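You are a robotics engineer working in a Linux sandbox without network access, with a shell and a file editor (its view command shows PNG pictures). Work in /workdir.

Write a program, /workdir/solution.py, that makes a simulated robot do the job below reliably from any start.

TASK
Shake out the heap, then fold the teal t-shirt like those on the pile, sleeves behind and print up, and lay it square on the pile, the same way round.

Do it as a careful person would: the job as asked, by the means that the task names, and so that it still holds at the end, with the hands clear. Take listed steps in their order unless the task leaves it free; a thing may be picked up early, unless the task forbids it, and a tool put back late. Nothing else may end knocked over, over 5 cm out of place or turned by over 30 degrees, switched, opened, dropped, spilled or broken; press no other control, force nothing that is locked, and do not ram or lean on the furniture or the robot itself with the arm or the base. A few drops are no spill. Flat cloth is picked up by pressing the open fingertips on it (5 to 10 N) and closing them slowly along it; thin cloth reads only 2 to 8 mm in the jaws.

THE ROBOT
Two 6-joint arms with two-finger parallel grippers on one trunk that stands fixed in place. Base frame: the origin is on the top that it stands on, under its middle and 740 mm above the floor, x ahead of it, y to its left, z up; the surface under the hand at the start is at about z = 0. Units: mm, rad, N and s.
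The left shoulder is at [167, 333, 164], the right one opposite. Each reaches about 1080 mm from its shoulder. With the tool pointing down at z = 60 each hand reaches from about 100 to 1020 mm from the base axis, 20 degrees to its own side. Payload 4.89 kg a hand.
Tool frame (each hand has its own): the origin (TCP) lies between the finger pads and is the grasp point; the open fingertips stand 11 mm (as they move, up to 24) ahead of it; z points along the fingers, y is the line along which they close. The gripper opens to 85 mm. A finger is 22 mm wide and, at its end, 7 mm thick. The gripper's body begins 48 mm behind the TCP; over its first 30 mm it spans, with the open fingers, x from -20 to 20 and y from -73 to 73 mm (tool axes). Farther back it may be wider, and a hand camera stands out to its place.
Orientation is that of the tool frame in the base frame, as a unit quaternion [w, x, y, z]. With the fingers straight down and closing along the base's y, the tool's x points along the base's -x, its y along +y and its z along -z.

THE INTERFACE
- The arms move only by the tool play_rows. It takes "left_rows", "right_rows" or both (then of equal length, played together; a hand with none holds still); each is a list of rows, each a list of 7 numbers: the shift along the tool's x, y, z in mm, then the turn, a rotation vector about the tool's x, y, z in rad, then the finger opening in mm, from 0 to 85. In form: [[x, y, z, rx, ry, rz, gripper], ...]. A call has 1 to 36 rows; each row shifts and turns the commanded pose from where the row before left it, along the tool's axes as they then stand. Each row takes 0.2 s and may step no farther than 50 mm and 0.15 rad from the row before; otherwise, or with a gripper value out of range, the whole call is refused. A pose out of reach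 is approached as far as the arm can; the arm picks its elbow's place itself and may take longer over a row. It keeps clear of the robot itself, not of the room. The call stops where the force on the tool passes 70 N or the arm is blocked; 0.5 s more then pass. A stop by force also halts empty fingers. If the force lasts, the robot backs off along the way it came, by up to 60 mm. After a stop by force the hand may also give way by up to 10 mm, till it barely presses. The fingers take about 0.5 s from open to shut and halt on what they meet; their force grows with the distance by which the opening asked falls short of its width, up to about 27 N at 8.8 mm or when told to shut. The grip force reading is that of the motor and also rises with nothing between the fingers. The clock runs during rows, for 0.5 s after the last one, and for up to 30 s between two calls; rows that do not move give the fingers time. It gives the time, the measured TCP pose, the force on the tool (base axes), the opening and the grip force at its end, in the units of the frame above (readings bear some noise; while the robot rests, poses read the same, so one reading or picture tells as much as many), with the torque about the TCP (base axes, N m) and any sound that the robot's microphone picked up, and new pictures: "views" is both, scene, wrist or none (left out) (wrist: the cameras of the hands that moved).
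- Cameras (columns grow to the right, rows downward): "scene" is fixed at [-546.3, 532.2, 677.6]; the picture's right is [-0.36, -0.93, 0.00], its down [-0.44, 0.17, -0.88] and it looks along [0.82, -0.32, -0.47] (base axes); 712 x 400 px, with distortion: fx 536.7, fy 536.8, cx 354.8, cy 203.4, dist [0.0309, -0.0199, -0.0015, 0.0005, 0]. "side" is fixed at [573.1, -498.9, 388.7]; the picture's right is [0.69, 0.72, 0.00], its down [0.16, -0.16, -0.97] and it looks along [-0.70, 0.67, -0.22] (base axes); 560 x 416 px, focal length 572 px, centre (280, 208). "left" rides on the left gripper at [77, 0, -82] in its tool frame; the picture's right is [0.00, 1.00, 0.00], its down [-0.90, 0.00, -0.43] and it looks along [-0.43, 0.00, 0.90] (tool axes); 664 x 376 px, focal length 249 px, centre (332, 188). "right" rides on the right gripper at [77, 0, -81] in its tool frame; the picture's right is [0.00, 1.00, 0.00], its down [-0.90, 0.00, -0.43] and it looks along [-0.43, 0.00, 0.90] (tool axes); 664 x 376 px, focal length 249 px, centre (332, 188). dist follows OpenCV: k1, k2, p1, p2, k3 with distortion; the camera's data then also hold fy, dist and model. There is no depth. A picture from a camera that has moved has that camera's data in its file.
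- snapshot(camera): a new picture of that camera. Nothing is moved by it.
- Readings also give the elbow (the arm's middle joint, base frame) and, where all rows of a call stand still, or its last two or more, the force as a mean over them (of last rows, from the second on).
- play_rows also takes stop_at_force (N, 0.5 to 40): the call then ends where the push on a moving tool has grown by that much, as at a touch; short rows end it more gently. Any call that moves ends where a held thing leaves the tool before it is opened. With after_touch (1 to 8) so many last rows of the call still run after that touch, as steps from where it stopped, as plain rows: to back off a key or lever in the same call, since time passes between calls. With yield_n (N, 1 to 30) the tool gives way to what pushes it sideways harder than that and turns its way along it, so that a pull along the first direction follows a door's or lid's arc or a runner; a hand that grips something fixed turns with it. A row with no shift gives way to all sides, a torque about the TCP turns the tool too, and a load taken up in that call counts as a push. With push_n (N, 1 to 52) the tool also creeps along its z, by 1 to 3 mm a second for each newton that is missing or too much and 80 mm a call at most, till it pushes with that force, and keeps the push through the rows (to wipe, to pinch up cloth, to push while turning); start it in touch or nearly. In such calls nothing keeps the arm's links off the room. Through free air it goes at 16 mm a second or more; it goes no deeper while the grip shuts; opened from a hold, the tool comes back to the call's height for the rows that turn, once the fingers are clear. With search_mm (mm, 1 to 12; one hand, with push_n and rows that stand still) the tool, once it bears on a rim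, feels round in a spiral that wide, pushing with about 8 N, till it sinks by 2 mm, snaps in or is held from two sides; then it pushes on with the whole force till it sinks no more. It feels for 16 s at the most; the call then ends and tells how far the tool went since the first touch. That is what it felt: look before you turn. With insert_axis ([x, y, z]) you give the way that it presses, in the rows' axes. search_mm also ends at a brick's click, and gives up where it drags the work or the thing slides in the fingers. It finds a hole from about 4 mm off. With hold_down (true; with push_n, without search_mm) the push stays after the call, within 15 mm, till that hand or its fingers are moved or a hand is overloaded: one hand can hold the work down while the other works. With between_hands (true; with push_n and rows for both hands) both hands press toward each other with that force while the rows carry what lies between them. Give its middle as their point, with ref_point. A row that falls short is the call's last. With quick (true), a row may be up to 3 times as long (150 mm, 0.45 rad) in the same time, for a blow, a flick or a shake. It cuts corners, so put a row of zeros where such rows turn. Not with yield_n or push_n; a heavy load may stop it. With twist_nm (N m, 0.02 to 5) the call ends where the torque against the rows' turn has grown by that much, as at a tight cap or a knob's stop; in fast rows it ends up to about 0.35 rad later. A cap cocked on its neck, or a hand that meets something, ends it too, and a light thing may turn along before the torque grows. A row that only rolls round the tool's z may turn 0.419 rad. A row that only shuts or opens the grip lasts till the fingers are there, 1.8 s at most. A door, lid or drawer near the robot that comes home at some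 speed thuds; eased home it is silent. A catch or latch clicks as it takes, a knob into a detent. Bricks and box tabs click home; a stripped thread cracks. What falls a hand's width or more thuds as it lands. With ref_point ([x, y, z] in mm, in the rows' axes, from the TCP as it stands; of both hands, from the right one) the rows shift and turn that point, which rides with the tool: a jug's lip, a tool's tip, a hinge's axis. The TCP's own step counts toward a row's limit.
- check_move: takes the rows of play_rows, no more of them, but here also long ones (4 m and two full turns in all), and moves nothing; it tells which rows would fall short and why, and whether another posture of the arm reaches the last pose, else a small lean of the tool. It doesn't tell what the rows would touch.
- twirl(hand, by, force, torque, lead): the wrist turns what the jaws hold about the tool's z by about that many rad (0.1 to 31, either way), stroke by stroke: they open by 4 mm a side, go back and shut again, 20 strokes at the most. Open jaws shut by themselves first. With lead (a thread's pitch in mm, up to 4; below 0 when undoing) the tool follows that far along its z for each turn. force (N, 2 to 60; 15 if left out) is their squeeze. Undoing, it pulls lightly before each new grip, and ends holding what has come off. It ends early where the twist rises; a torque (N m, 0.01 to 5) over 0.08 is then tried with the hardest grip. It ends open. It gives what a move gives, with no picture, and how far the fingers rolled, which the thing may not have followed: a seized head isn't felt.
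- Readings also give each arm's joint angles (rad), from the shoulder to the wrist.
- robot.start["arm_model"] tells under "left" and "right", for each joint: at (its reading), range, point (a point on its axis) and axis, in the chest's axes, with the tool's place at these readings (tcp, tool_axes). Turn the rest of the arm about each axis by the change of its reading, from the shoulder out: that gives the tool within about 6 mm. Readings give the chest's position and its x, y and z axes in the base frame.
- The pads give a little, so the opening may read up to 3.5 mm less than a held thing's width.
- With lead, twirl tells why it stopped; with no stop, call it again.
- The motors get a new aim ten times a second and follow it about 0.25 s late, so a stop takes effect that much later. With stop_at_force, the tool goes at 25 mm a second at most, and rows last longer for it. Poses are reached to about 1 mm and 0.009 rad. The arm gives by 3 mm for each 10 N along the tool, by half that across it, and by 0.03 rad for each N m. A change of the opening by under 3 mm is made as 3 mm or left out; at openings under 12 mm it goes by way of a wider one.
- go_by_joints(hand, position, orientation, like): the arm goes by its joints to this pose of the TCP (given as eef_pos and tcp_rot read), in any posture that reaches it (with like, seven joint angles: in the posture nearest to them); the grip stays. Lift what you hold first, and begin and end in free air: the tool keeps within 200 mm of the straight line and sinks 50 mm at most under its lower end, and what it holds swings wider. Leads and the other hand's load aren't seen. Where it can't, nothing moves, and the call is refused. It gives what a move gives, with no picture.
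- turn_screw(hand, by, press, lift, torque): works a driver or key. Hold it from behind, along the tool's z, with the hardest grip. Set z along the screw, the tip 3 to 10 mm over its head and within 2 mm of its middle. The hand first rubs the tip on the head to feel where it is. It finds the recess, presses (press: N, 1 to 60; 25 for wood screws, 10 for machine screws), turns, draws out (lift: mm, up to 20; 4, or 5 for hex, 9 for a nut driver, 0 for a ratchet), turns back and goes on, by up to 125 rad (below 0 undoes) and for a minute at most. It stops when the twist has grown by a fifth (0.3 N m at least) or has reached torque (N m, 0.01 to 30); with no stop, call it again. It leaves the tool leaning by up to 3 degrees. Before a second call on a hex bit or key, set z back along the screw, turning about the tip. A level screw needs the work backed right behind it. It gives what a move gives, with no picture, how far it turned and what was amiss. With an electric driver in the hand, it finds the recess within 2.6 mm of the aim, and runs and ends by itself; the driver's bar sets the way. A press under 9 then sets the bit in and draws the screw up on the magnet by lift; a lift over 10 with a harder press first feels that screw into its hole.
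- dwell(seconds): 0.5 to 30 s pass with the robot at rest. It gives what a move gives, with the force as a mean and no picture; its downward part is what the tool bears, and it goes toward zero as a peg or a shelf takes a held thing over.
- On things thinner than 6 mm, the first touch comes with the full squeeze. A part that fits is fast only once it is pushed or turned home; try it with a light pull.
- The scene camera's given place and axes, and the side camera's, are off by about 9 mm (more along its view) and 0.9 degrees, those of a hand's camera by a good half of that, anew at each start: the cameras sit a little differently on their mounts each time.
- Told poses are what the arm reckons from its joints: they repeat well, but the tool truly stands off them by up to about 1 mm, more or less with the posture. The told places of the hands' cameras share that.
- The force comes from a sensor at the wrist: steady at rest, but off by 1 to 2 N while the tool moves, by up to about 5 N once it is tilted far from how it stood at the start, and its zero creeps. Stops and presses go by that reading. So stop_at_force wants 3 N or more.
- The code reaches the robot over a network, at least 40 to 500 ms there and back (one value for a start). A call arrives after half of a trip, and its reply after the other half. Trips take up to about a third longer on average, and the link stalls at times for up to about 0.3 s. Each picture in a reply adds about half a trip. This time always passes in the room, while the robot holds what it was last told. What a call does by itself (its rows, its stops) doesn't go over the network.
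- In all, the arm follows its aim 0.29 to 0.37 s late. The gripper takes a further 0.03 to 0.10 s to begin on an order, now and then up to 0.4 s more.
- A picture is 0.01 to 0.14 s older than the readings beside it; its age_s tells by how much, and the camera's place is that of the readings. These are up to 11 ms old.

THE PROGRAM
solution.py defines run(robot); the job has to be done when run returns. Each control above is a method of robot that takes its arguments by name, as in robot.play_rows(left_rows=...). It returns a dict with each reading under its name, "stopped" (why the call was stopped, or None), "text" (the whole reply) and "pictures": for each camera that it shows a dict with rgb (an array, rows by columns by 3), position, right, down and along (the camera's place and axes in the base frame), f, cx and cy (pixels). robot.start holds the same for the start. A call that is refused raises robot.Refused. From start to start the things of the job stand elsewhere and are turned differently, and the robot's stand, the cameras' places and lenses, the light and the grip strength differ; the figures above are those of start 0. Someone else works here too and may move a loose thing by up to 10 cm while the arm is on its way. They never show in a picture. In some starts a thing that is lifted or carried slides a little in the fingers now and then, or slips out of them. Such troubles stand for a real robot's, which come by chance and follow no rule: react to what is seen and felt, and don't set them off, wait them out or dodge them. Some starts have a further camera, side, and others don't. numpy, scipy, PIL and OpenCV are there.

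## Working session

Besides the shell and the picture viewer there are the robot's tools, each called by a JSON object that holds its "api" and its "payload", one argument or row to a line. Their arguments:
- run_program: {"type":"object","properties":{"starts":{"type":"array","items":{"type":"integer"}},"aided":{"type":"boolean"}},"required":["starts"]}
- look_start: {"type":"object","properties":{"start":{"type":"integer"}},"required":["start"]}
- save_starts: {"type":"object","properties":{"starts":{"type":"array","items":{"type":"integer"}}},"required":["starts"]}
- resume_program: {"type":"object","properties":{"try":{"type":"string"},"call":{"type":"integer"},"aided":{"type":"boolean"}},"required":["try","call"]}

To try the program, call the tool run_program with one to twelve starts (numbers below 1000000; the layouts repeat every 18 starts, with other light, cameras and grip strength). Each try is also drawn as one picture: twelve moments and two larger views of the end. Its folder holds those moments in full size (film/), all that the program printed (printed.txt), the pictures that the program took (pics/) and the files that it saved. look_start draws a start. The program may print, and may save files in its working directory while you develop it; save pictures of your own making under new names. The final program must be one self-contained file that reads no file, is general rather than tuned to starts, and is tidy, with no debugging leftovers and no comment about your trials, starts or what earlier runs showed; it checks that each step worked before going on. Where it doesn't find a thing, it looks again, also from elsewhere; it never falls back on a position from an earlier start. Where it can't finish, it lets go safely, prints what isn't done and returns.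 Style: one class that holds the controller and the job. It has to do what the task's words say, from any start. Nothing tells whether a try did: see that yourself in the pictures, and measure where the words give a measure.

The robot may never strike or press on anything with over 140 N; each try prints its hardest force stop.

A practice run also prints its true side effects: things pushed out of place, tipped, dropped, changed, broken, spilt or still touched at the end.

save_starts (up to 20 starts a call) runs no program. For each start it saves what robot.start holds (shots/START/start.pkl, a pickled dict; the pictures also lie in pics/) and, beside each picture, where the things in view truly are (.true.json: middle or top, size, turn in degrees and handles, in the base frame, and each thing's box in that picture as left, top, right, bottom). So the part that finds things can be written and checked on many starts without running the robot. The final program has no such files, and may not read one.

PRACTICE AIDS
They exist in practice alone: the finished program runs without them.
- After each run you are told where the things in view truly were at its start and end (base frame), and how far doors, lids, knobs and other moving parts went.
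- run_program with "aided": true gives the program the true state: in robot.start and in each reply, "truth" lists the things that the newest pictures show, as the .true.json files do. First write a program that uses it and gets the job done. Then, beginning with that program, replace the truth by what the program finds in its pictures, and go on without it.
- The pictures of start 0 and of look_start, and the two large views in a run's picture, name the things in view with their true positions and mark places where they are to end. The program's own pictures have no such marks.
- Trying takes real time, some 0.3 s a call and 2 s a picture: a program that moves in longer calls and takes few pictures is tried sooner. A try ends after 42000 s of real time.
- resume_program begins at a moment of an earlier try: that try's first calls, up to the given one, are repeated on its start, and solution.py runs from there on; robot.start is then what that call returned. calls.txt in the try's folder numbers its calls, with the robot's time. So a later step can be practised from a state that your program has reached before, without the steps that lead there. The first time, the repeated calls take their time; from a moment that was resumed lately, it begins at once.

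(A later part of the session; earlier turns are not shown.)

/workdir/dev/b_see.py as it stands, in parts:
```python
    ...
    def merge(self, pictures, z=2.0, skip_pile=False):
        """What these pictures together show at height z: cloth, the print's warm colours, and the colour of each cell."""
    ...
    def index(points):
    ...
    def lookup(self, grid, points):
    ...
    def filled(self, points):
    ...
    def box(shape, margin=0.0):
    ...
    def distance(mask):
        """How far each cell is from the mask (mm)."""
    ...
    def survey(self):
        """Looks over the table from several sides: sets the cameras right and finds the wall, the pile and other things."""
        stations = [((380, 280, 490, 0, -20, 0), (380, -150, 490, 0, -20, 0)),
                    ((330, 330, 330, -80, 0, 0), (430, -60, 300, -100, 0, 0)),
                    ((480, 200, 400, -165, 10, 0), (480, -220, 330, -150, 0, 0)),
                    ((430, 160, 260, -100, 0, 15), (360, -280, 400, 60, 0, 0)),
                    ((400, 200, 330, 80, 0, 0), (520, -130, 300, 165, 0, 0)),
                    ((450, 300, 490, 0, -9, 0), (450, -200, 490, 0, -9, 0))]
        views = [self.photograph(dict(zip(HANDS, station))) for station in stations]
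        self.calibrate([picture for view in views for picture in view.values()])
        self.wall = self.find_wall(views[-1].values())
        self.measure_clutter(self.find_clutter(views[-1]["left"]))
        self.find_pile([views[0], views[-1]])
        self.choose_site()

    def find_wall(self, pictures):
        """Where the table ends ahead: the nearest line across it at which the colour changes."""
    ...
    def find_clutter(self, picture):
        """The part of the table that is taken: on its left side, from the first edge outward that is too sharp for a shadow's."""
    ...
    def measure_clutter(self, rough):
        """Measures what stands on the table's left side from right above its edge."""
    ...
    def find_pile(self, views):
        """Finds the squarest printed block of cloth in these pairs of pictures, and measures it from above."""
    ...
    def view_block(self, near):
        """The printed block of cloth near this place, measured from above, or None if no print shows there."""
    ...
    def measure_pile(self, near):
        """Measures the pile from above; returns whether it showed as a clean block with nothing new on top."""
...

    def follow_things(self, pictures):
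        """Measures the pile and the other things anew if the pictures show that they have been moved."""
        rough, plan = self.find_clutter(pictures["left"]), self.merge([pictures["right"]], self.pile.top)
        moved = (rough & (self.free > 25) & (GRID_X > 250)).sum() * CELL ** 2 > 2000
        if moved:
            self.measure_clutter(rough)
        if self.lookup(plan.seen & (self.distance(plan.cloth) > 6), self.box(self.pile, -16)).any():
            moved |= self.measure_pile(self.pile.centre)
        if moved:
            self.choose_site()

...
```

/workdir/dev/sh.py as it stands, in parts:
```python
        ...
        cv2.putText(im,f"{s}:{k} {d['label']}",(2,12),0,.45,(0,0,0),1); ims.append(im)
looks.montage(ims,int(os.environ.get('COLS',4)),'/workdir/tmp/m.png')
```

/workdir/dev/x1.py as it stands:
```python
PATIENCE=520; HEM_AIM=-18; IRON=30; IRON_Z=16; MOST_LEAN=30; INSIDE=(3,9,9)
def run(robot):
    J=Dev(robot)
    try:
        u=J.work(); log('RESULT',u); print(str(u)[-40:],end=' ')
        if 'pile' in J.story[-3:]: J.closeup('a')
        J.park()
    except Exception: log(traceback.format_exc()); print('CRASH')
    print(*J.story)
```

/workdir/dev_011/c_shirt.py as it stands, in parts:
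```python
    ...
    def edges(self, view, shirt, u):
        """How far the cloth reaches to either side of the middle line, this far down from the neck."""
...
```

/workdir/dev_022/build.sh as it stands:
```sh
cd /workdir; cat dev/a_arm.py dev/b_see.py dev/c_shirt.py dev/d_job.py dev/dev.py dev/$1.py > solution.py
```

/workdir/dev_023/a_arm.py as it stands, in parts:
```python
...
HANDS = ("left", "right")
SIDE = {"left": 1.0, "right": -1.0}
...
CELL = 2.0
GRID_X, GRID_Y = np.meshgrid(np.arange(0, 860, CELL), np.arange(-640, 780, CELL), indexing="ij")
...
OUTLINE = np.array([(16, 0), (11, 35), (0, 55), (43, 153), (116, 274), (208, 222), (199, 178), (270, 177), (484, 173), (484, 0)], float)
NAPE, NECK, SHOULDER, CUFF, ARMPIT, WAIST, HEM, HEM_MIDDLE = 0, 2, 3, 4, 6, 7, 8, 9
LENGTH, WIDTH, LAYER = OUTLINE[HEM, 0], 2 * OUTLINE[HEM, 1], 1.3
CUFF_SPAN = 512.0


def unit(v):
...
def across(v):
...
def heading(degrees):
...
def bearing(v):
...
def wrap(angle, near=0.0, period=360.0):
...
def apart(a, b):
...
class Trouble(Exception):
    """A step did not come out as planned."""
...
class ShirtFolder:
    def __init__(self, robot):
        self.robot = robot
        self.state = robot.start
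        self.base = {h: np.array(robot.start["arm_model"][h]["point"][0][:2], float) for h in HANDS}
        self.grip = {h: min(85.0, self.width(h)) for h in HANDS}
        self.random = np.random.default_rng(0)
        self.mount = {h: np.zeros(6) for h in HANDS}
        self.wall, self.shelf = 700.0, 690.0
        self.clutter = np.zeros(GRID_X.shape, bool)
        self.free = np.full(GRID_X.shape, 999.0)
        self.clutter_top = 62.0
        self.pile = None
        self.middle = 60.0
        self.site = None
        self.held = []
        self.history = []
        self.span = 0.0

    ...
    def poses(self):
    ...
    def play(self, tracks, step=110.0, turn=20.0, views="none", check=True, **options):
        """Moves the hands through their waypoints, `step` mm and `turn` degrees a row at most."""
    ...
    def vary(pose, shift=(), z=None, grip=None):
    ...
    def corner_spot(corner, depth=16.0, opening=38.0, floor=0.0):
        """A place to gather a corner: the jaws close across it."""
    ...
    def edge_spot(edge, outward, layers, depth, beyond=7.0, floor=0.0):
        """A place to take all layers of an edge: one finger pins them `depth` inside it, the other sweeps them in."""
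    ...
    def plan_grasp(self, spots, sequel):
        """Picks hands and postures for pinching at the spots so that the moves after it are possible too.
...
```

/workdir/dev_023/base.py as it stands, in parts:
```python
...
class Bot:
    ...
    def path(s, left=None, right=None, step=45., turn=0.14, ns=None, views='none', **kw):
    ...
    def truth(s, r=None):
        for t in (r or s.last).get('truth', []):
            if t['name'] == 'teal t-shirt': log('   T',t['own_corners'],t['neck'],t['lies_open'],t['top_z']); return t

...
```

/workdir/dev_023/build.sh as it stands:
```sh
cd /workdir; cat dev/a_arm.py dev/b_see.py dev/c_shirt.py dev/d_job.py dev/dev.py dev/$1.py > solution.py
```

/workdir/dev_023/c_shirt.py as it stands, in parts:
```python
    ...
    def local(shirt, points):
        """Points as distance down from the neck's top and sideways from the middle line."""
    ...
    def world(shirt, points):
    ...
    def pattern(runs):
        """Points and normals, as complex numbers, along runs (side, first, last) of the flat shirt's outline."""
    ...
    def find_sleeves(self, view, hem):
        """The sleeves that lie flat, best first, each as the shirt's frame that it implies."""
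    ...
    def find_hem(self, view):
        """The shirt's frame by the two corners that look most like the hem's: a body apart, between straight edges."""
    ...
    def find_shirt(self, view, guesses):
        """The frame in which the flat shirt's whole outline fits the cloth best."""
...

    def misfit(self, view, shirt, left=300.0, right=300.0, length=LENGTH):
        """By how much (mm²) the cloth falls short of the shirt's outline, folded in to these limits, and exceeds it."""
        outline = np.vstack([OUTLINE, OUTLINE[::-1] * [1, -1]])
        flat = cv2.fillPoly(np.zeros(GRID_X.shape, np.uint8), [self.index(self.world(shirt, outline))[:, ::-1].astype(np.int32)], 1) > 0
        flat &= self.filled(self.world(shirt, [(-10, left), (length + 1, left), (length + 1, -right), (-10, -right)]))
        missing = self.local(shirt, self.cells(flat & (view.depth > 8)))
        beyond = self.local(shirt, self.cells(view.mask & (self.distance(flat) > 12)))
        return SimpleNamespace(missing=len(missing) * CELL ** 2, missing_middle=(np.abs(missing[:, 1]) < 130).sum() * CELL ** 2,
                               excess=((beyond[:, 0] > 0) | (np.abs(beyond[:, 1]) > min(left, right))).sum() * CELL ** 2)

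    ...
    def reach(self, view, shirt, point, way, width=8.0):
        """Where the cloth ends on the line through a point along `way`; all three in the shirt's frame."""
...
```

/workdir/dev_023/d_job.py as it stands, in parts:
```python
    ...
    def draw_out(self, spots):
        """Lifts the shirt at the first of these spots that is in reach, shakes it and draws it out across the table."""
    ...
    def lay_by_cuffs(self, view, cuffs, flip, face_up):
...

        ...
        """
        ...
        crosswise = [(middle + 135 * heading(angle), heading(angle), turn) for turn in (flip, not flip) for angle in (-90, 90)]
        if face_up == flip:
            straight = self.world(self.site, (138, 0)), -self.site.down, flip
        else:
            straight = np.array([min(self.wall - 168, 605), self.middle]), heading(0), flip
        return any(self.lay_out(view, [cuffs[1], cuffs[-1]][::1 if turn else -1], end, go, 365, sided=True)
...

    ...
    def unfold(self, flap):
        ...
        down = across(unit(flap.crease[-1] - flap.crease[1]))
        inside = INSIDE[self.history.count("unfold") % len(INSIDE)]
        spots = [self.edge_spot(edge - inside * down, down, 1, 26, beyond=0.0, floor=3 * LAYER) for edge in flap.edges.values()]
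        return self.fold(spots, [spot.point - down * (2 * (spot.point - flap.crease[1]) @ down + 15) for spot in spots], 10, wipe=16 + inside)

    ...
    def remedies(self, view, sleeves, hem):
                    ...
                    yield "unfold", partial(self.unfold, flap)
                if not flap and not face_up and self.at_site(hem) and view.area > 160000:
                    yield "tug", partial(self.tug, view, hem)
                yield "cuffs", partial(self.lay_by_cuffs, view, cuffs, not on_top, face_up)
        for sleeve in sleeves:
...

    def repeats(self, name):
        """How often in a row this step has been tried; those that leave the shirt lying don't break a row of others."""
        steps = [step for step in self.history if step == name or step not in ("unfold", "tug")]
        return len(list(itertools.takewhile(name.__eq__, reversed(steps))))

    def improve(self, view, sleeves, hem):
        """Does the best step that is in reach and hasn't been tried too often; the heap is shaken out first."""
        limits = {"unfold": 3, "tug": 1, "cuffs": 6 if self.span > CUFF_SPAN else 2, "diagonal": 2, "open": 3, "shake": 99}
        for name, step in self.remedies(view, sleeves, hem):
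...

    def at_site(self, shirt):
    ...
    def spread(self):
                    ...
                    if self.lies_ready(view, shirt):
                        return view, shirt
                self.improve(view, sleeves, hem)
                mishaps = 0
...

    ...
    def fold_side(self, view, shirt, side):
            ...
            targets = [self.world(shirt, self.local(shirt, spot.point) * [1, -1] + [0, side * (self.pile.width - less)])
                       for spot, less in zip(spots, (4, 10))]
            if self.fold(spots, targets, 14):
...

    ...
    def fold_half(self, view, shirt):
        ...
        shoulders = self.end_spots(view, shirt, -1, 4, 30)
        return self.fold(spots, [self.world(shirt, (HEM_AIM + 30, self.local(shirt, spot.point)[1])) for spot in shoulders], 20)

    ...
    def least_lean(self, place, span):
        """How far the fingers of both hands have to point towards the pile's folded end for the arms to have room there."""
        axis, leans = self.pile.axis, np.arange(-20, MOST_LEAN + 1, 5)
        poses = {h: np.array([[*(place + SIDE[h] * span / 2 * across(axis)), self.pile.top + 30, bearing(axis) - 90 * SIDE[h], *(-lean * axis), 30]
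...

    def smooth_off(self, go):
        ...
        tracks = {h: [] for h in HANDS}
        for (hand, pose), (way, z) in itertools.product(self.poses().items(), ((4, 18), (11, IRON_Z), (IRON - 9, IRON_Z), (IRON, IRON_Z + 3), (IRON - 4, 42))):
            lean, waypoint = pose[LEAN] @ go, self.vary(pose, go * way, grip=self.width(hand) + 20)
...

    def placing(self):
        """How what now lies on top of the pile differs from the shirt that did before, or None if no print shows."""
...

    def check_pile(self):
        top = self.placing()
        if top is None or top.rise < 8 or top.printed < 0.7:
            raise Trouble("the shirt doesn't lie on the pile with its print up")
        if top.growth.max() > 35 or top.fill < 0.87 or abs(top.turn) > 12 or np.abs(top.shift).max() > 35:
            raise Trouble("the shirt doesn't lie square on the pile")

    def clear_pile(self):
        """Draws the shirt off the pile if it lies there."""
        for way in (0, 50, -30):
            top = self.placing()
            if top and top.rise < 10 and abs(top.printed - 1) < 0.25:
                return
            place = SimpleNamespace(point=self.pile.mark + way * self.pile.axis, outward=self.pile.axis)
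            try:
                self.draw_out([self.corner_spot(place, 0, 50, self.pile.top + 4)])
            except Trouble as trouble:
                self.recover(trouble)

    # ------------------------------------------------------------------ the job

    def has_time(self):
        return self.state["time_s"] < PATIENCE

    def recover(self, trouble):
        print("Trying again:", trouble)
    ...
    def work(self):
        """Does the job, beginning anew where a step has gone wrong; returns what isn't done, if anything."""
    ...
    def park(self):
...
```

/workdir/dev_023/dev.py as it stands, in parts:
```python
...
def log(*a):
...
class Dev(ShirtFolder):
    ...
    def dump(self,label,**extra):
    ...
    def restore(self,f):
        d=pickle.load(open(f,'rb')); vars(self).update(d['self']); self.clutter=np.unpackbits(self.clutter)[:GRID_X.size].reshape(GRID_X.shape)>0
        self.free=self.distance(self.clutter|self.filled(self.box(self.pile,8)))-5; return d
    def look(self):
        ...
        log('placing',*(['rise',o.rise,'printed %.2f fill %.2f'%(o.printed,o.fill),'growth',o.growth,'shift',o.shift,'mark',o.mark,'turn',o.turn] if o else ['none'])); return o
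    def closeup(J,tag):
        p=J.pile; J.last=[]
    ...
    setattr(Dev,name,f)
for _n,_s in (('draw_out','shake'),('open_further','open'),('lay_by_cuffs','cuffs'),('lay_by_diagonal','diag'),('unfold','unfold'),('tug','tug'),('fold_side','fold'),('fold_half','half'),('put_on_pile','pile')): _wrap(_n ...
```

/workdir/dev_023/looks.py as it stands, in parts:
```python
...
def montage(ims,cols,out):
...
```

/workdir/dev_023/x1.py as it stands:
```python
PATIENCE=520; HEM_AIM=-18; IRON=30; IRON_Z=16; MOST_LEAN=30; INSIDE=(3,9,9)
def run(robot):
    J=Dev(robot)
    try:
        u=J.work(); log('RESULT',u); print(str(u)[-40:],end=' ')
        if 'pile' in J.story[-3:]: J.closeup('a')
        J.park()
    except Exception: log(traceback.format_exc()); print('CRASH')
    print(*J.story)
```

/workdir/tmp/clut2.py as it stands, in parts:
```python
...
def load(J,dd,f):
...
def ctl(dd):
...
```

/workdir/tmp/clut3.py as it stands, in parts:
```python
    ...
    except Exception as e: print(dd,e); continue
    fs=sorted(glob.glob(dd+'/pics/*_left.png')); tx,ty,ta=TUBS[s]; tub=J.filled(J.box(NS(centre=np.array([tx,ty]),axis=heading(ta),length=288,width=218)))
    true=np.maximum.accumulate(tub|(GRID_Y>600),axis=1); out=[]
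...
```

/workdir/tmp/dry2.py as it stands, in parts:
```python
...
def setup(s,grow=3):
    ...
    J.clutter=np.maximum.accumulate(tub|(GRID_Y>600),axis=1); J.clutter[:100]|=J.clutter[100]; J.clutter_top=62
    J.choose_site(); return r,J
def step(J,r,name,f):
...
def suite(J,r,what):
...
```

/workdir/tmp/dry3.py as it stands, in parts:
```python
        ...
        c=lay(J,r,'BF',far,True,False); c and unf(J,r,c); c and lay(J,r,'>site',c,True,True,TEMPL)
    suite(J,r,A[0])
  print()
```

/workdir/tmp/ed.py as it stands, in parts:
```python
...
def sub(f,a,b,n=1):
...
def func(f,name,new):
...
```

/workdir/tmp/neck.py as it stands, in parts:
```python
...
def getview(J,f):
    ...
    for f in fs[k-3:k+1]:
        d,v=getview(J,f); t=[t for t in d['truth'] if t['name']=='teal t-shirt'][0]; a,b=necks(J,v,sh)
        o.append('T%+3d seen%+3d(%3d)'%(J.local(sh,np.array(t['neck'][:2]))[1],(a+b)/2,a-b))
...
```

```bash
cd /workdir && python3 - <<'E'
import sys; sys.path.insert(0,'tmp')
from ed import *
import re
# unfold, no tug
sub('d_job.py','''        inside = INSIDE[self.history.count("unfold") % len(INSIDE)]
        spots = [self.edge_spot(edge - inside * down, down, 1, 26, beyond=0.0, floor=3 * LAYER) for edge in flap.edges.values()]
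''','''        spots = [self.edge_spot(edge - 3 * down, down, 1, 26, beyond=0.0, floor=3 * LAYER) for edge in flap.edges.values()]
''')
sub('d_job.py',"10, wipe=16 + inside)","10, wipe=19)")
s=open('dev/d_job.py').read(); s=re.sub(r'    def tug\(.*?\n\n','',s,flags=re.S); open('dev/d_job.py','w').write(s)
sub('d_job.py','''                if not flap and not face_up and self.at_site(hem) and view.area > 160000:
                    yield "tug", partial(self.tug, view, hem)
''','')
func('d_job.py','repeats','''
    def repeats(self, name):
        """How often in a row this step has been tried; unfolding doesn't break a row of others."""
        steps = [step for step in self.history if step == name or step != "unfold"]
        return len(list(itertools.takewhile(name.__eq__, reversed(steps))))
''')
sub('d_job.py','"tug": 1, ','')
sub('dev.py',"('tug','tug'),","")
# site choice
sub('a_arm.py',"        self.site = None\n","        self.site = None\n        self.tried_sites = []\n")
func('b_see.py','choose_site','''
    def map_table(self):
        """Notes how far each place is from the other things, and the line along which the table is freest."""
        taken = self.clutter | self.filled(self.box(self.pile, 8))
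        self.free = self.distance(taken) - self.distance(~taken) - 5
        first, last = self.index((300, self.pile.centre[Y])), self.index((600, 0))
        self.middle = self.pile.centre[Y] + CELL * np.argmax(self.free[first[X]:last[X], first[Y]:].min(0))

    def choose_site(self):
        """Picks where to fold the shirt: lengthwise, clear of other things, in reach, and not where it has often failed."""
        x, y, angle = (a.ravel() for a in np.meshgrid(np.arange(130, 270, 8), np.arange(-60, 300, 4), np.arange(-32, 33, 2)))
        down = heading(angle).T

        def place(u, v):
            return np.column_stack([x, y]) + u * down + v * across(down.T).T

        def lack(need, have):
            return np.maximum(need - have, 0) ** 2

        tries = sum(apart(place(0, 0), site.top) + apart(place(LENGTH, 0), self.world(site, (LENGTH, 0))) < 80 for site in self.tried_sites)
        cost = tries ** 3 + 0.6 * np.abs(angle) + lack(230, x) / 300 + lack(100, self.lookup(self.free, place(LENGTH / 2, 0)))
        for hand, other in (HANDS, HANDS[::-1]):
            side = SIDE[hand]
            rim = [*self.pattern([(side, NECK, HEM)])[0], complex(LENGTH + 40, side * WIDTH / 2)]
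            nearest = np.min([self.lookup(self.free, place(point.real, point.imag)) for point in rim], 0)
            cuff, hem = place(130, 266 * side), place(460, side * WIDTH / 2)
            lane = np.min([self.lookup(self.free, place(u, 262 * side)) for u in range(130, 260, 12)], 0)
            cost += lack(15, nearest) / 2 + lack(50, nearest) / 150 + np.minimum(lack(37, lane) / 25, 40)
            cost += sum(np.minimum(lack(43, self.lookup(self.free, spot)) / 20, 15) for spot in (cuff, hem))
            cost += lack(35, self.wall - place(LENGTH + 32, 262 * side)[:, X]) / 15
            cost += lack(apart(hem, self.base[other]), 890) / 100 + lack(270, apart(cuff, self.base[hand])) / 100
        self.site = SimpleNamespace(top=place(0, 0)[cost.argmin()], down=down[cost.argmin()])
''')
sub('b_see.py',"        self.find_pile([views[0], views[-1]])\n        self.choose_site()\n","        self.find_pile([views[0], views[-1]])\n        self.map_table()\n        self.choose_site()\n")
func('b_see.py','follow_things','''
    def follow_things(self, pictures):
        """Measures the pile and the other things anew if the pictures show that they have been moved."""
        rough, plan = self.find_clutter(pictures["left"]), self.merge([pictures["right"]], self.pile.top)
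        if (rough & (self.free > 25) & (GRID_X > 250)).sum() * CELL ** 2 > 2000:
            self.measure_clutter(rough)
        if self.lookup(plan.seen & (self.distance(plan.cloth) > 6), self.box(self.pile, -16)).any():
            self.measure_pile(self.pile.centre)
        self.map_table()
''')
sub('d_job.py',"        self.measure_pile(self.pile.centre)\n        self.choose_site()\n","        self.measure_pile(self.pile.centre)\n        self.map_table()\n")
sub('d_job.py',"        if face_up == flip:\n","        if face_up == flip:\n            self.choose_site()\n            self.tried_sites.append(self.site)\n")
# neck centring
sub('c_shirt.py','''    def misfit(self''','''    def centred(self, view, shirt):
        """The frame shifted so that its middle line runs through the middles of the neck and of the waist."""
        u, v = self.local(shirt, view.rim).T
        peaks = []
        for side in (1, -1):
            off = side * v - OUTLINE[NECK, 1]
            depth = np.where(np.abs(off) < 30, u + 0.1 * np.abs(off) - 0.05 * off, LENGTH)
            peaks.append(v[depth < depth.min() + 2.5].mean())
        neck = self.world(shirt, (0, np.mean(peaks) * (94 < np.ptp(peaks) < 128)))
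        waist = self.world(shirt, np.mean([self.reach(view, shirt, (420, 0), (0, side)) for side in (1, -1)], 0))
        return SimpleNamespace(top=neck, down=unit(waist - neck))

    def misfit(self''')
sub('d_job.py',"                        return view, shirt\n","                        return view, self.centred(view, shirt)\n")
sub('d_job.py',"zip(spots, (4, 10))","zip(spots, (6, 16))")
sub('d_job.py',"(HEM_AIM + 30, self.local","(12, self.local")
sub('d_job.py',"np.arange(-20, MOST_LEAN + 1, 5)","np.arange(-20, 31, 5)")
sub('d_job.py',"((4, 18), (11, IRON_Z), (IRON - 9, IRON_Z), (IRON, IRON_Z + 3), (IRON - 4, 42))","((4, 18), (11, 16), (21, 16), (30, 19), (26, 42))")
sub('dev.py',"        self.free=self.distance(self.clutter|self.filled(self.box(self.pile,8)))-5; return d","        self.map_table(); return d")
E
sed -i '1s/.*/PATIENCE=600/' dev/x1.py; sed -i 's/J.choose_site(); return r,J/J.map_table(); J.choose_site(); return r,J/' tmp/dry2.py; sh dev/build.sh x1
cat > tmp/mark.py <<'E'
import sys; C=sys.argv[1:]; sys.argv=['x']
exec(open('/workdir/tmp/neck.py').read())
for dd in sorted(sum([glob.glob('/workdir/runs/%s_start*'%r) for r in C[0].split(',')],[])):
    fs=sorted(glob.glob(dd+'/look*.pkl')); J=ctl(dd); d=J.restore(fs[-1])
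    if d['label']!='end': continue
    ps=[NS(rgb=c['rgb'],f=c['f'],centre=np.array([c['cx'],c['cy']]),place=c['position'],axes=np.column_stack([c['right'],c['down'],c['along']])) for c in d['pics']]
    J.photograph=lambda g:dict(zip(HANDS,ps[-2:])); b=J.view_block(J.pile.centre); P=NS(top=J.pile.centre,down=J.pile.axis); c=J.local(P,b.cells)
    print(dd[-11:],'pilemark',J.local(P,J.pile.mark).round(),'mark',J.local(P,b.mark).round(),'ext',np.percentile(c,(0.3,99.7),axis=0).T.round().ravel(),[l.split('neck')[1] for l in open(dd+'/log.txt').read().split('\n') if l.startswith('END')])
E
python3 tmp/mark.py 022,023
```

```text
022_start37 pilemark [-74.   7.] mark [-70.  -3.] ext [-136.  112. -107.  100.] [' [99.8, 3.6] 64.0']
022_start44 pilemark [-76.   6.] mark [-58. -11.] ext [-140.  117. -109.  101.] [' [110.3, -19.8] 64.0']
022_start45 pilemark [-74.   8.] mark [-98.  -4.] ext [-141.  113. -100.  111.] [' [75.3, 4.8] 67.0']
022_start46 pilemark [-74.   8.] mark [-68. -11.] ext [-135.  114. -115.   98.] [' [102.3, -6.3] 65.0']
022_start49 pilemark [-76.   7.] mark [-97.   1.] ext [-143.  110. -103.  111.] [' [84.5, 9.6] 67.0']
023_start72 pilemark [-72.   7.] mark [-59.  -4.] ext [-112.  122. -109.  110.] [' [116.5, 2.2] 63.0']
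023_start74 pilemark [-73.   9.] mark [-58.  -1.] ext [-110.  122. -106.  103.] [' [115.9, -2.3] 66.0']
023_start76 pilemark [-73.   7.] mark [-57. -11.] ext [-124.  114. -110.   99.] [' [109.2, -20.5] 64.0']
023_start77 pilemark [-75.   9.] mark [-52.  -8.] ext [-120.  123. -108.  102.] [' [120.5, -2.7] 59.0']
023_start79 pilemark [-73.   9.] mark [-66. -10.] ext [-123.  114. -108.  118.] [' [103.8, -7.6] 65.0']
023_start82 pilemark [-76.   8.] mark [-56. -14.] ext [-122.  115. -112.  100.] [' [106.2, -26.4] 64.0']
023_start84 pilemark [-74.   7.] mark [-47.   8.] ext [-114.  124. -109.  106.] [' [120.1, 5.2] 59.0']
023_start87 pilemark [-71.   8.] mark [-55.  -3.] ext [-114.  118. -111.  112.] [' [112.9, 5.1] 64.0']
023_start88 pilemark [-73.   7.] mark [-51.  -0.] ext [-123.  118. -117.  112.] [' [115.1, 1.6] 65.0']
023_start89 pilemark [-73.   6.] mark [-50.  -2.] ext [-117.  119. -108.  109.] [' [113.1, -9.7] 64.0']
```

```bash
cd /workdir && cat > tmp/hmap.py <<'E'
import sys; C=sys.argv[1:]; sys.argv=['x']
exec(open('/workdir/tmp/neck.py').read())
def sweep(J,ps,res=1.5):
    p=J.pile; g=np.arange(135,-135,-res); U,V=np.meshgrid(g,g,indexing='ij'); XY=p.centre+U[...,None]*p.axis+V[...,None]*across(p.axis); zs=np.arange(56,110,1.); S=[]
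    def warp(c,z):
        L=(np.dstack([XY,z+0*U])-c.place)@c.axes; px=(c.centre+c.f*L[...,:2]/L[...,2:]-.5).astype('f4')
        a=cv2.remap(np.log(c.rgb[...,1:].astype('f4').mean(-1)+5),px,None,cv2.INTER_CUBIC); return cv2.GaussianBlur(a,(0,0),1)-cv2.GaussianBlur(a,(0,0),5)
    B=lambda a:cv2.GaussianBlur(a,(0,0),7)
    for z in zs:
        w=[warp(c,z).clip(-.06,.06) for c in ps]; S.append(sum(B(a*b)/np.sqrt(B(a*a)*B(b*b)+1e-12) for a,b in itertools.combinations(w,2)))
    S=np.array(S); return zs[S.argmax(0)],S.max(0),U,V
if C:
  ims=[]
  for a in C:
    dd='/workdir/runs/'+a; fs=sorted(glob.glob(dd+'/look*.pkl')); J=ctl(dd); J.restore(fs[-1])
    R=sorted(glob.glob(dd+'/pics/*_right.png')); L=sorted(glob.glob(dd+'/pics/*_left.png'))
    H,Q,U,V=sweep(J,[load(J,dd,f) for f in (R[-1],R[-2],L[-2])]); im=cv2.applyColorMap(((H-60)/45*255).clip(0,255).astype(np.uint8),cv2.COLORMAP_TURBO)[...,::-1].copy(); im[(np.abs(U)>118)|(np.abs(V)>104)]//=3
    im=cv2.resize(im,None,fx=1.7,fy=1.7); cv2.putText(im,a,(2,12),0,.45,(255,255,255),1); ims.append(im)
    print(a,[int(np.median(H[(np.abs(U-u)<6)&(np.abs(V)<25)])) for u in range(-110,111,20)])
  looks.montage(ims,5,'/workdir/tmp/m.png')
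E
python3 tmp/hmap.py 023_start{72,74,76,77,79,82,84,87,88,89}
```

```text
023_start72 [82, 83, 82, 82, 84, 87, 89, 89, 85, 83, 78, 69]
023_start74 [64, 85, 82, 83, 87, 88, 90, 94, 94, 89, 75, 70]
023_start76 [84, 84, 88, 92, 89, 90, 91, 95, 93, 86, 77, 67]
023_start77 [85, 85, 85, 87, 88, 90, 93, 95, 93, 89, 81, 74]
023_start79 [85, 84, 81, 82, 81, 83, 86, 87, 89, 87, 79, 56]
023_start82 [87, 87, 83, 82, 82, 87, 92, 95, 94, 90, 78, 66]
023_start84 [83, 83, 83, 83, 83, 85, 89, 92, 89, 87, 81, 72]
023_start87 [80, 80, 79, 79, 79, 82, 88, 91, 92, 90, 80, 56]
023_start88 [83, 79, 77, 79, 79, 80, 80, 82, 84, 84, 83, 78]
023_start89 [83, 83, 80, 79, 83, 88, 90, 90, 88, 85, 79, 74]
```

View /workdir/tmp/m.png

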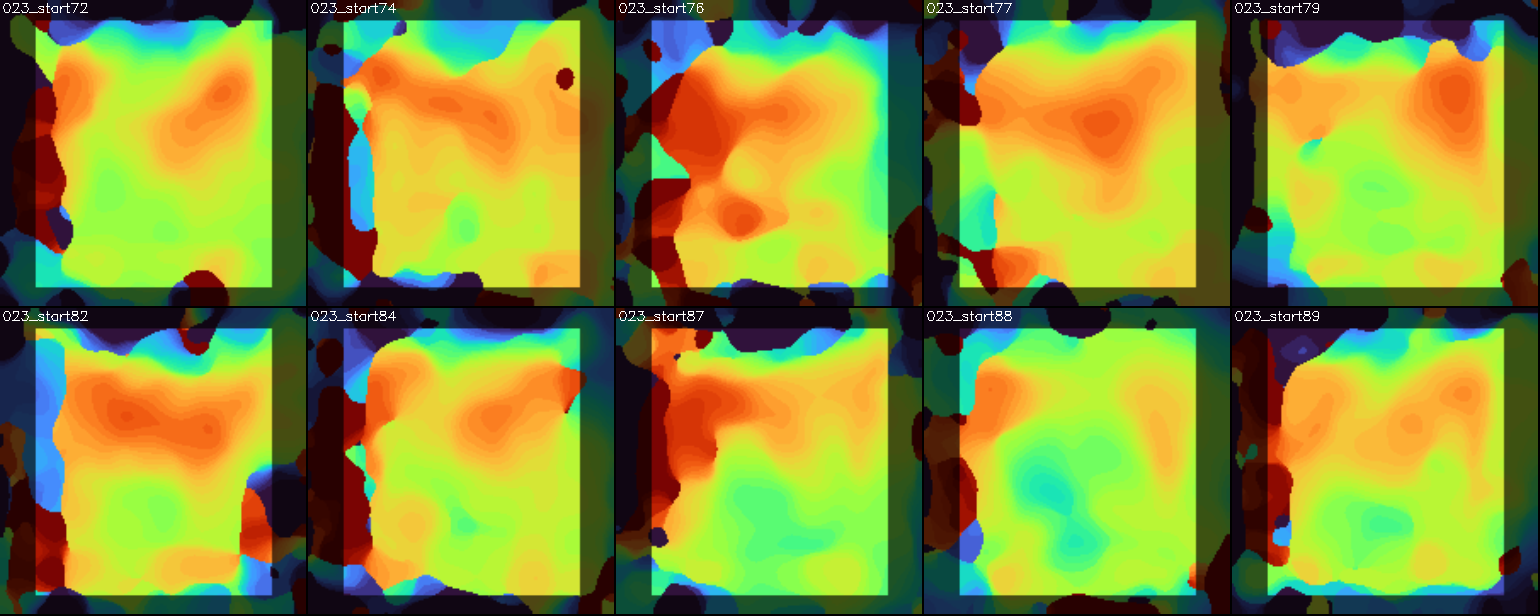

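```bash
cd /workdir && python3 - <<'E'
import sys; sys.path.insert(0,'tmp')
from ed import *
import re
s=open('dev/d_job.py').read(); a=s.index('    def placing(self)'); b=s.index('    # ------------------------------------------------------------------ the job')
s=s[:a]+'''    def check_pile(self):
        """Makes sure that the shirt lies on top of the pile, print up and square with it."""
        pile, top = self.pile, self.view_block(self.pile.centre)
        if top is None or top.top - pile.top < 8 or top.printed < 0.7 * pile.printed:
            raise Trouble("the shirt doesn't lie on the pile with its print up")
        frame = SimpleNamespace(top=pile.centre, down=pile.axis)
        overhang = np.percentile(np.abs(self.local(frame, top.cells)), 99.7, axis=0) - [pile.length / 2, pile.width / 2]
        shift = self.local(frame, top.mark) - [pile.length / 2 - PRINT_DEPTH, 0]
        if overhang.max() > 22 or np.abs(shift).max() > 23 or top.fill < 0.88 or abs(wrap(bearing(top.axis) - bearing(pile.axis))) > 9:
            raise Trouble("the shirt doesn't lie square on the pile")

    def clear_pile(self):
        """Draws the shirt off the pile if it lies there."""
        pile = self.pile
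        for way in (0, 50, -30):
            top = self.view_block(pile.centre)
            if top and top.top - pile.top < 10 and abs(top.printed / pile.printed - 1) < 0.25:
                return
            place = SimpleNamespace(point=pile.mark + way * pile.axis, outward=pile.axis)
            try:
                self.draw_out([self.corner_spot(place, 0, 50, pile.top + 4)])
            except Trouble as trouble:
                self.recover(trouble)

'''+s[b:]; open('dev/d_job.py','w').write(s)
sub('a_arm.py',"CUFF_SPAN = 512.0\n","CUFF_SPAN, PRINT_DEPTH = 512.0, 171.0\n")
s=open('dev/dev.py').read(); a=s.index('    def placing(self)'); b=s.index('    def closeup')
s=s[:a]+'''    def check_pile(self):
        self.last=[]
        try: super().check_pile()
        finally: self.dump('end',lines=[self.box(self.pile)])
    def view_block(self,near):
        b=super().view_block(near); p=self.pile
        if p and b:
            P=SimpleNamespace(top=p.centre,down=p.axis)
            log('placing rise',b.top-p.top,'printed %.2f fill %.2f'%(b.printed/p.printed,b.fill),'ext',np.percentile(self.local(P,b.cells),(0.3,99.7),axis=0).T.round().ravel(),'mark',self.local(P,b.mark),'turn',wrap(bearing(b.axis)-bearing(p.axis)))
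        return b
'''+s[b:]; open('dev/dev.py','w').write(s)
open('dev/x1.py','w').write('''PATIENCE=600
def pat(J):
    p=J.pile; spots=[J.corner_spot(SimpleNamespace(point=p.centre+45*p.axis+k*66*across(p.axis),outward=across(p.axis)),0,44,p.top+22) for k in (1,-1)]
    plan=J.plan_grasp(spots,lambda shut,so:{h:[J.vary(g,(0,0,40))] for h,g in shut.items()})
    if plan is None: return log('END nopat')
    J.play(plan.way,step=130,turn=24); now=J.poses()
    J.play({h:[J.vary(now[h],(0,0,-34))] for h in HANDS},step=5.5,turn=8,check=False,stop_at_force=7)
    J.play({h:[J.vary(now[h],(0,0,30))] for h in HANDS},step=40,turn=8,check=False); J.closeup('b')
def run(robot):
    J=Dev(robot)
    try:
        u=J.work(); log('RESULT',u); print(str(u)[-40:],end=' ')
        if u is None:
            J.closeup('a'); pat(J)
            if J.state['time_s']<480: J.clear_pile(); J.look()
        J.park()
    except Exception: log(traceback.format_exc()); print('CRASH')
    print(*J.story)
''')
E
sh dev/build.sh x1; cat >> tmp/dry3.py <<'E'
E
python3 - <<'E'
s=open('/workdir/tmp/dry3.py').read()
s=s.replace("    suite(J,r,A[0])\n","""    suite(J,r,A[0])
    if 'x' in A[0]:
        Dev.closeup=lambda J,t:None; step(J,r,'pat',lambda:pat(J)); step(J,r,'clear',lambda:J.draw_out([J.corner_spot(NS(point=J.pile.centre-74*J.pile.axis,outward=J.pile.axis),0,50,64)]))
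""")
open('/workdir/tmp/dry3.py','w').write(s)
E
time python3 tmp/dry3.py kfbpx 0,1,2,3,4,5,6,7,8,9,10,11,12,13,14,15,16,17 2>&1 | cut -c1-330
```

```text
s 0 site [170. 144.] -6 free 3 5 AK: rl0/0 w24 t0 z82,82>10/13 go174[376] unfold: lr0/0>10/17 fold+1: lr0/6>19/19 fold-1: rl24/0>17/15 half: lr0/0>16/14 pile: lr0/0 w0 t45 z101,101 L-10 0,-10,0|0,-10,0 0,0,0|0,0,0 r28[218] pat: clear:NO
s 1 site [186. 188.] -14 free 47 53 AK: rl0/0 w0 t70 z43,82>0/0 go166[391] unfold: lr0/0>3/18 fold+1: lr0/13>19/19 fold-1: rl0/0>17/15 half: lr0/0>10/9 pile: lr0/0 w0 t45 z104,104 L30 3,28,1|-6,30,6 1,36,3|-11,39,14 r1[218] pat: clear:NO
s 2 site [138. 132.] -18 free 31 165 AK: rl0/0 w0 t70 z43,82>0/0 go162[405] unfold: lr0/0>13/8 fold+1: lr0/0>19/19 fold-1: rl0/22>19/19 half: lr0/0>8/12 pile: lr0/0 w0 t45 z103,103 L-15 -6,-13,0|-8,-12,-5 -6,0,0|-8,0,-5 r37[218] pat: clear:NO
s 3 site [130. 260.] -30 free 23 162 AK: rl0/0 w0 t70 z43,82>0/0 go150[376] unfold: lr0/0>18/3 fold+1: lr22/0>20/19 fold-1: rl0/0>21/8 half: lr0/0>23/13 pile: lr0/0 w0 t45 z99,99 L-20 0,-20,0|0,-18,3 0,0,0|0,0,3 r30[217] pat: clear:NO
s 4 site [218.  72.] 0 free 23 19 AK: rl0/0 w0 t70 z82,82>2/2 go-180[405] unfold: lr0/0>19/18 fold+1: rl0/0>19/19 fold-1: rl0/0>19/19 half: lr0/0>19/18 pile: lr0/0 w0 t45 z100,100 L30 0,29,0|0,29,0 0,37,0|0,37,0 r2[218] pat: clear:NO
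s 5 site [226.  60.] 0 free 19 21 AK: rl0/0 w0 t70 z82,82>3/3 go-180[391] unfold: lr0/0>19/19 fold+1: lr6/13>19/19 fold-1: rl0/0>19/19 half: lr0/0>20/20 pile: lr0/0 w0 t45 z102,102 L20 0,19,0|0,19,0 0,24,0|0,25,0 r10[218] pat: clear:NO
s 6 site [178. 172.] -30 free 23 97 AK: rl0/0 w0 t70 z43,82>0/0 go150[376] unfold: lr0/0>6/16 fold+1: lr6/0>19/20 fold-1: lr0/0>19/19 half: lr0/0>8/14 pile: lr0/0 w0 t45 z100,100 L30 -2,33,5|1,25,6 0,42,4|1,36,11 r0[217] pat: clear:NO
s 7 site [170. 256.] -28 free 39 122 AK: rl0/0 w0 t70 z43,82>0/0 go152[391] unfold: lr0/0>11/11 fold+1: lr0/0>19/20 fold-1: rl0/0>18/19 half: lr0/0>21/10 pile: lr0/0 w0 t44 z103,103 L30 -1,30,2|4,31,9 -9,39,10|4,40,21 r1[217] pat: clear:NO
s 8 site [218.  56.] 0 free 39 40 AK: rl0/0 w0 t70 z43,43>0/0 go-180[405] unfold: lr0/0>19/19 fold+1: lr22/6>19/19 fold-1: rl13/0>19/19 half: lr0/0>20/19 pile: lr0/0 w0 t45 z102,102 L30 3,31,4|-2,30,9 16,44,6|-3,42,14 r1[218] pat: clear:NO
s 9 site [194.  72.] 0 free 25 34 AK: rl0/0 w0 t70 z82,82>4/2 go-180[405] unfold: lr0/0>21/20 fold+1: lr0/6>19/19 fold-1: rl6/0>19/19 half: lr0/0>25/21 pile: lr0/0 w0 t45 z101,101 L30 6,44,0|7,32,11 8,64,0|3,40,24 r1[218] pat: clear:NO
s 10 site [170. 136.] -32 free 23 104 AK: rl0/0 w0 t69 z43,82>0/0 go148[391] unfold: lr0/0>11/9 fold+1: lr0/0>19/19 fold-1: rl0/0>12/16 half: lr0/0>6/1 pile: lr0/0 w0 t44 z98,98 L30 -1,29,1|4,30,5 6,39,3|18,38,13 r3[218] pat: clear:NO
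s 11 site [186. 188.] -14 free 69 57 AK: rl0/0 w0 t70 z43,82>0/0 go166[391] unfold: lr0/0>4/16 fold+1: lr0/13>19/19 fold-1: rl0/0>20/21 half: lr0/0>8/11 pile: lr0/0 w0 t45 z103,103 L30 0,29,0|0,29,0 -3,38,4|-5,43,5 r2[218] pat: clear:NO
s 12 site [202. 104.] -6 free 61 39 AK: rl0/0 w0 t69 z43,82>0/0 go174[391] unfold: lr0/0>19/20 fold+1: lr0/21>18/20 fold-1: rl22/0>20/19 half: lr0/0>14/17 pile: lr0/0 w0 t45 z100,100 L20 0,19,0|0,19,0 0,24,0|0,25,0 r16[218] pat: clear:NO
s 13 site [218.  56.] 0 free 75 41 AK: rl0/0 w0 t70 z43,43>0/0 go-180[405] unfold: lr0/0>19/19 fold+1: lr0/6>19/19 fold-1: rl5/0>19/19 half: lr0/0>19/19 pile: lr0/0 w0 t45 z102,102 L30 4,41,0|-6,36,8 19,61,9|-9,47,23 r1[218] pat: clear:NO
s 14 site [178. 296.] -32 free 23 75 AK: rl0/0 w0 t56 z37,82>0/0 go148[376] unfold: lr0/0>19/15 fold+1: lr0/0>19/19 fold-1: lr0/0>20/19 half: lr0/0>28/19 pile: lr0/0 w0 t45 z99,99 L-20 0,-18,-1|0,-22,0 -2,0,-2|0,-8,6 r10[218] pat: clear:NO
s 15 site [186.  84.] -14 free 18 96 AK: rl0/0 w0 t70 z43,82>2/1 go166[391] unfold: lr0/0>10/21 fold+1: lr22/0>19/19 fold-1: rl0/0>19/19 half: lr0/0>16/15 pile: lr0/0 w0 t44 z102,102 L0 -12,2,-2|-2,-2,0 -12,2,-2|-2,0,0 r0[218] pat: clear:NO
s 16 site [178. 140.] -20 free 21 36 AK: rl0/0 w0 t31 z26,82>2/4 go160[391] unfold: lr0/0>9/11 fold+1: lr22/0>19/19 fold-1: rl22/0>19/18 half: lr0/0>6/8 pile: lr0/0 w0 t45 z102,102 L30 0,29,0|0,30,0 -2,39,0|8,41,6 r0[218] pat: clear:NO
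s 17 site [170. 228.] -22 free 32 91 AK: rl0/0 w0 t69 z43,82>0/0 go158[391] unfold: lr0/0>6/9 fold+1: lr0/0>19/19 fold-1: lr0/0>19/19 half: lr0/0>13/6 pile: lr0/0 w0 t45 z102,102 L30 2,32,1|4,32,9 5,47,4|0,36,17 r1[218] pat: clear:NO
real	0m56.097s
user	0m53.122s
sys	0m3.155s
```

```bash
cd /workdir && python3 - <<'E'
import sys; sys.path.insert(0,'tmp')
from ed import *
sub('d_job.py',"self.corner_spot(place, 0, 50, pile.top + 4)","self.corner_spot(place, 0, 50, self.clutter_top + 10)")
E
sed -i 's/,0,50,64)/,0,50,72)/' tmp/dry3.py; sh dev/build.sh x1; time python3 tmp/dry3.py x 0,1,2,3,4,5,6,7,8,9,10,11,12,13,14,15,16,17 2>&1 | cut -c1-330; grep -c nopat tmp/start1/log.txt
```

```text
s 0 site [170. 144.] -6 free 3 5 pat: clear: r0>0/5
s 1 site [186. 188.] -14 free 47 53 pat: clear: r0>0/3
s 2 site [138. 132.] -18 free 31 165 pat: clear: r0>0/2
s 3 site [130. 260.] -30 free 23 162 pat: clear: r0>0/7
s 4 site [218.  72.] 0 free 23 19 pat: clear: r24>0/0
s 5 site [226.  60.] 0 free 19 21 pat: clear: r0>0/0
s 6 site [178. 172.] -30 free 23 97 pat: clear: r24>0/0
s 7 site [170. 256.] -28 free 39 122 pat: clear: r36>0/7
s 8 site [218.  56.] 0 free 39 40 pat: clear: r11>0/0
s 9 site [194.  72.] 0 free 25 34 pat: clear: r24>0/0
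s 10 site [170. 136.] -32 free 23 104 pat: clear: r0>0/0
s 11 site [186. 188.] -14 free 69 57 pat: clear: r24>0/6
s 12 site [202. 104.] -6 free 61 39 pat: clear: r0>0/2
s 13 site [218.  56.] 0 free 75 41 pat: clear: r24>0/0
s 14 site [178. 296.] -32 free 23 75 pat: clear:NO
s 15 site [186.  84.] -14 free 18 96 pat: clear: r0>0/0
s 16 site [178. 140.] -20 free 21 36 pat: clear: r24>0/3
s 17 site [170. 228.] -22 free 32 91 pat: clear: r36>0/3
0
real	0m10.964s
user	0m10.502s
sys	0m0.644s
```

```bash
cd /workdir && python3 - <<'E'
import sys; sys.path.insert(0,'tmp')
from ed import *
func('d_job.py','clear_pile','''
    def clear_pile(self):
        """Draws the shirt off the pile if it lies there."""
        pile = self.pile
        for first in (-40, 10, -70):
            top = self.view_block(pile.centre)
            if top and top.top - pile.top < 10 and abs(top.printed / pile.printed - 1) < 0.25:
                return
            places = [SimpleNamespace(point=pile.centre + (first + way) * pile.axis, outward=pile.axis) for way in (0, 30, 60)]
            try:
                self.draw_out([self.corner_spot(place, 0, 50, self.clutter_top + 10) for place in places])
            except Trouble as trouble:
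                self.recover(trouble)
''')
E
sed -i 's/J.pile.centre-74/J.pile.centre-10/' tmp/dry3.py; sh dev/build.sh x1; python3 tmp/dry3.py x 14,3; python3 -m pyflakes solution.py 2>&1 | head; rm -rf dev_024; cp -r dev dev_024
```

```text
s 14 site [178. 296.] -32 free 23 75 pat: clear: l12>0/0
s 3 site [130. 260.] -30 free 23 162 pat: clear: r0>0/7
python3.13: No module named pyflakes
```

```bash
cd /workdir && cat > tmp/cent.py <<'E'
import sys; C=sys.argv[1:]; sys.argv=['x']
exec(open('/workdir/tmp/neck.py').read())
for dd in sorted(sum([glob.glob('/workdir/runs/%s_start*'%r) for r in C[0].split(',')],[])):
    fs=sorted(glob.glob(dd+'/look*.pkl')); labs=[pickle.load(open(f,'rb'))['label'] for f in fs]
    if 'half' not in labs: continue
    k=len(labs)-1-labs[::-1].index('half'); J=ctl(dd); d,v=getview(J,fs[k-3]); hem=J.find_hem(v); sl=J.find_sleeves(v,hem); sh=ShirtFolder.find_shirt(J,v,sl+[hem]*bool(hem)); c=J.centred(v,sh)
    t=[t for t in d['truth'] if t['name']=='teal t-shirt'][0]; o=ShirtFolder.misfit(J,v,c)
    J.tried_sites=[]; S=[]
    for i in range(7): J.choose_site(); J.tried_sites.append(J.site); S.append((*J.site.top.astype(int).tolist(),round(bearing(J.site.down))))
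    print(dd[-11:],J.local(c,np.array(t['neck'][:2])).round(),J.local(c,np.array(t['own_corners'])[:,:2])[:,1].round(),o.missing,o.missing_middle,o.excess,*(S if dd[-1] in '27' else []))
E
python3 tmp/cent.py 022,023
```

```text
022_start37 [16.  1.] [ 164. -168. -255.  258.] 3740.0 256.0 0.0 (194, 176, -12) (194, 176, -12) (194, 176, -12) (218, 152, -4) (218, 152, -4) (178, 220, -32) (178, 220, -32)
022_start44 [10. -3.] [ 169. -165. -260.  257.] 3368.0 4.0 0.0
022_start45 [21. -1.] [ 180. -169. -259.  265.] 2260.0 632.0 0.0
022_start46 [17.  2.] [ 173. -166. -268.  263.] 1768.0 208.0 0.0
022_start49 [14. -5.] [ 178. -168. -260.  261.] 2180.0 48.0 0.0
023_start72 [16. -0.] [ 180. -161. -208.  255.] 7556.0 380.0 0.0 (186, 156, -8) (186, 156, -8) (186, 156, -8) (186, 156, -8) (186, 156, -8) (186, 156, -8) (186, 156, -8)
023_start74 [12.  1.] [ 181. -170. -263.  262.] 2464.0 0.0 0.0
023_start76 [24. -4.] [ 175. -170. -266.  262.] 3048.0 628.0 0.0
023_start77 [21.  3.] [ 180. -153. -254.  262.] 3436.0 1224.0 0.0 (210, 80, -6) (210, 80, -6) (186, 100, -14) (186, 100, -14) (210, 80, -6) (170, 128, -22) (170, 128, -22)
023_start79 [15. -1.] [ 185. -152. -264.  249.] 3144.0 176.0 0.0
023_start82 [20. -3.] [ 174. -173. -265.  247.] 4740.0 964.0 0.0 (170, 136, -32) (170, 136, -32) (194, 0, 14) (178, -60, 28) (194, 0, 14) (178, -60, 28) (170, 136, -32)
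023_start84 [13. -0.] [ 179. -169. -260.  262.] 3068.0 144.0 0.0
023_start87 [23.  0.] [ 184. -169. -264.  262.] 4084.0 968.0 0.0 (186, 84, -14) (186, 84, -14) (186, 84, -14) (210, 64, -6) (210, 64, -6) (210, 64, -6) (186, 84, -14)
023_start88 [25.  3.] [ 172. -168. -257.  261.] 3660.0 1012.0 0.0
023_start89 [22. -2.] [ 169. -166. -258.  264.] 3708.0 836.0 0.0
```

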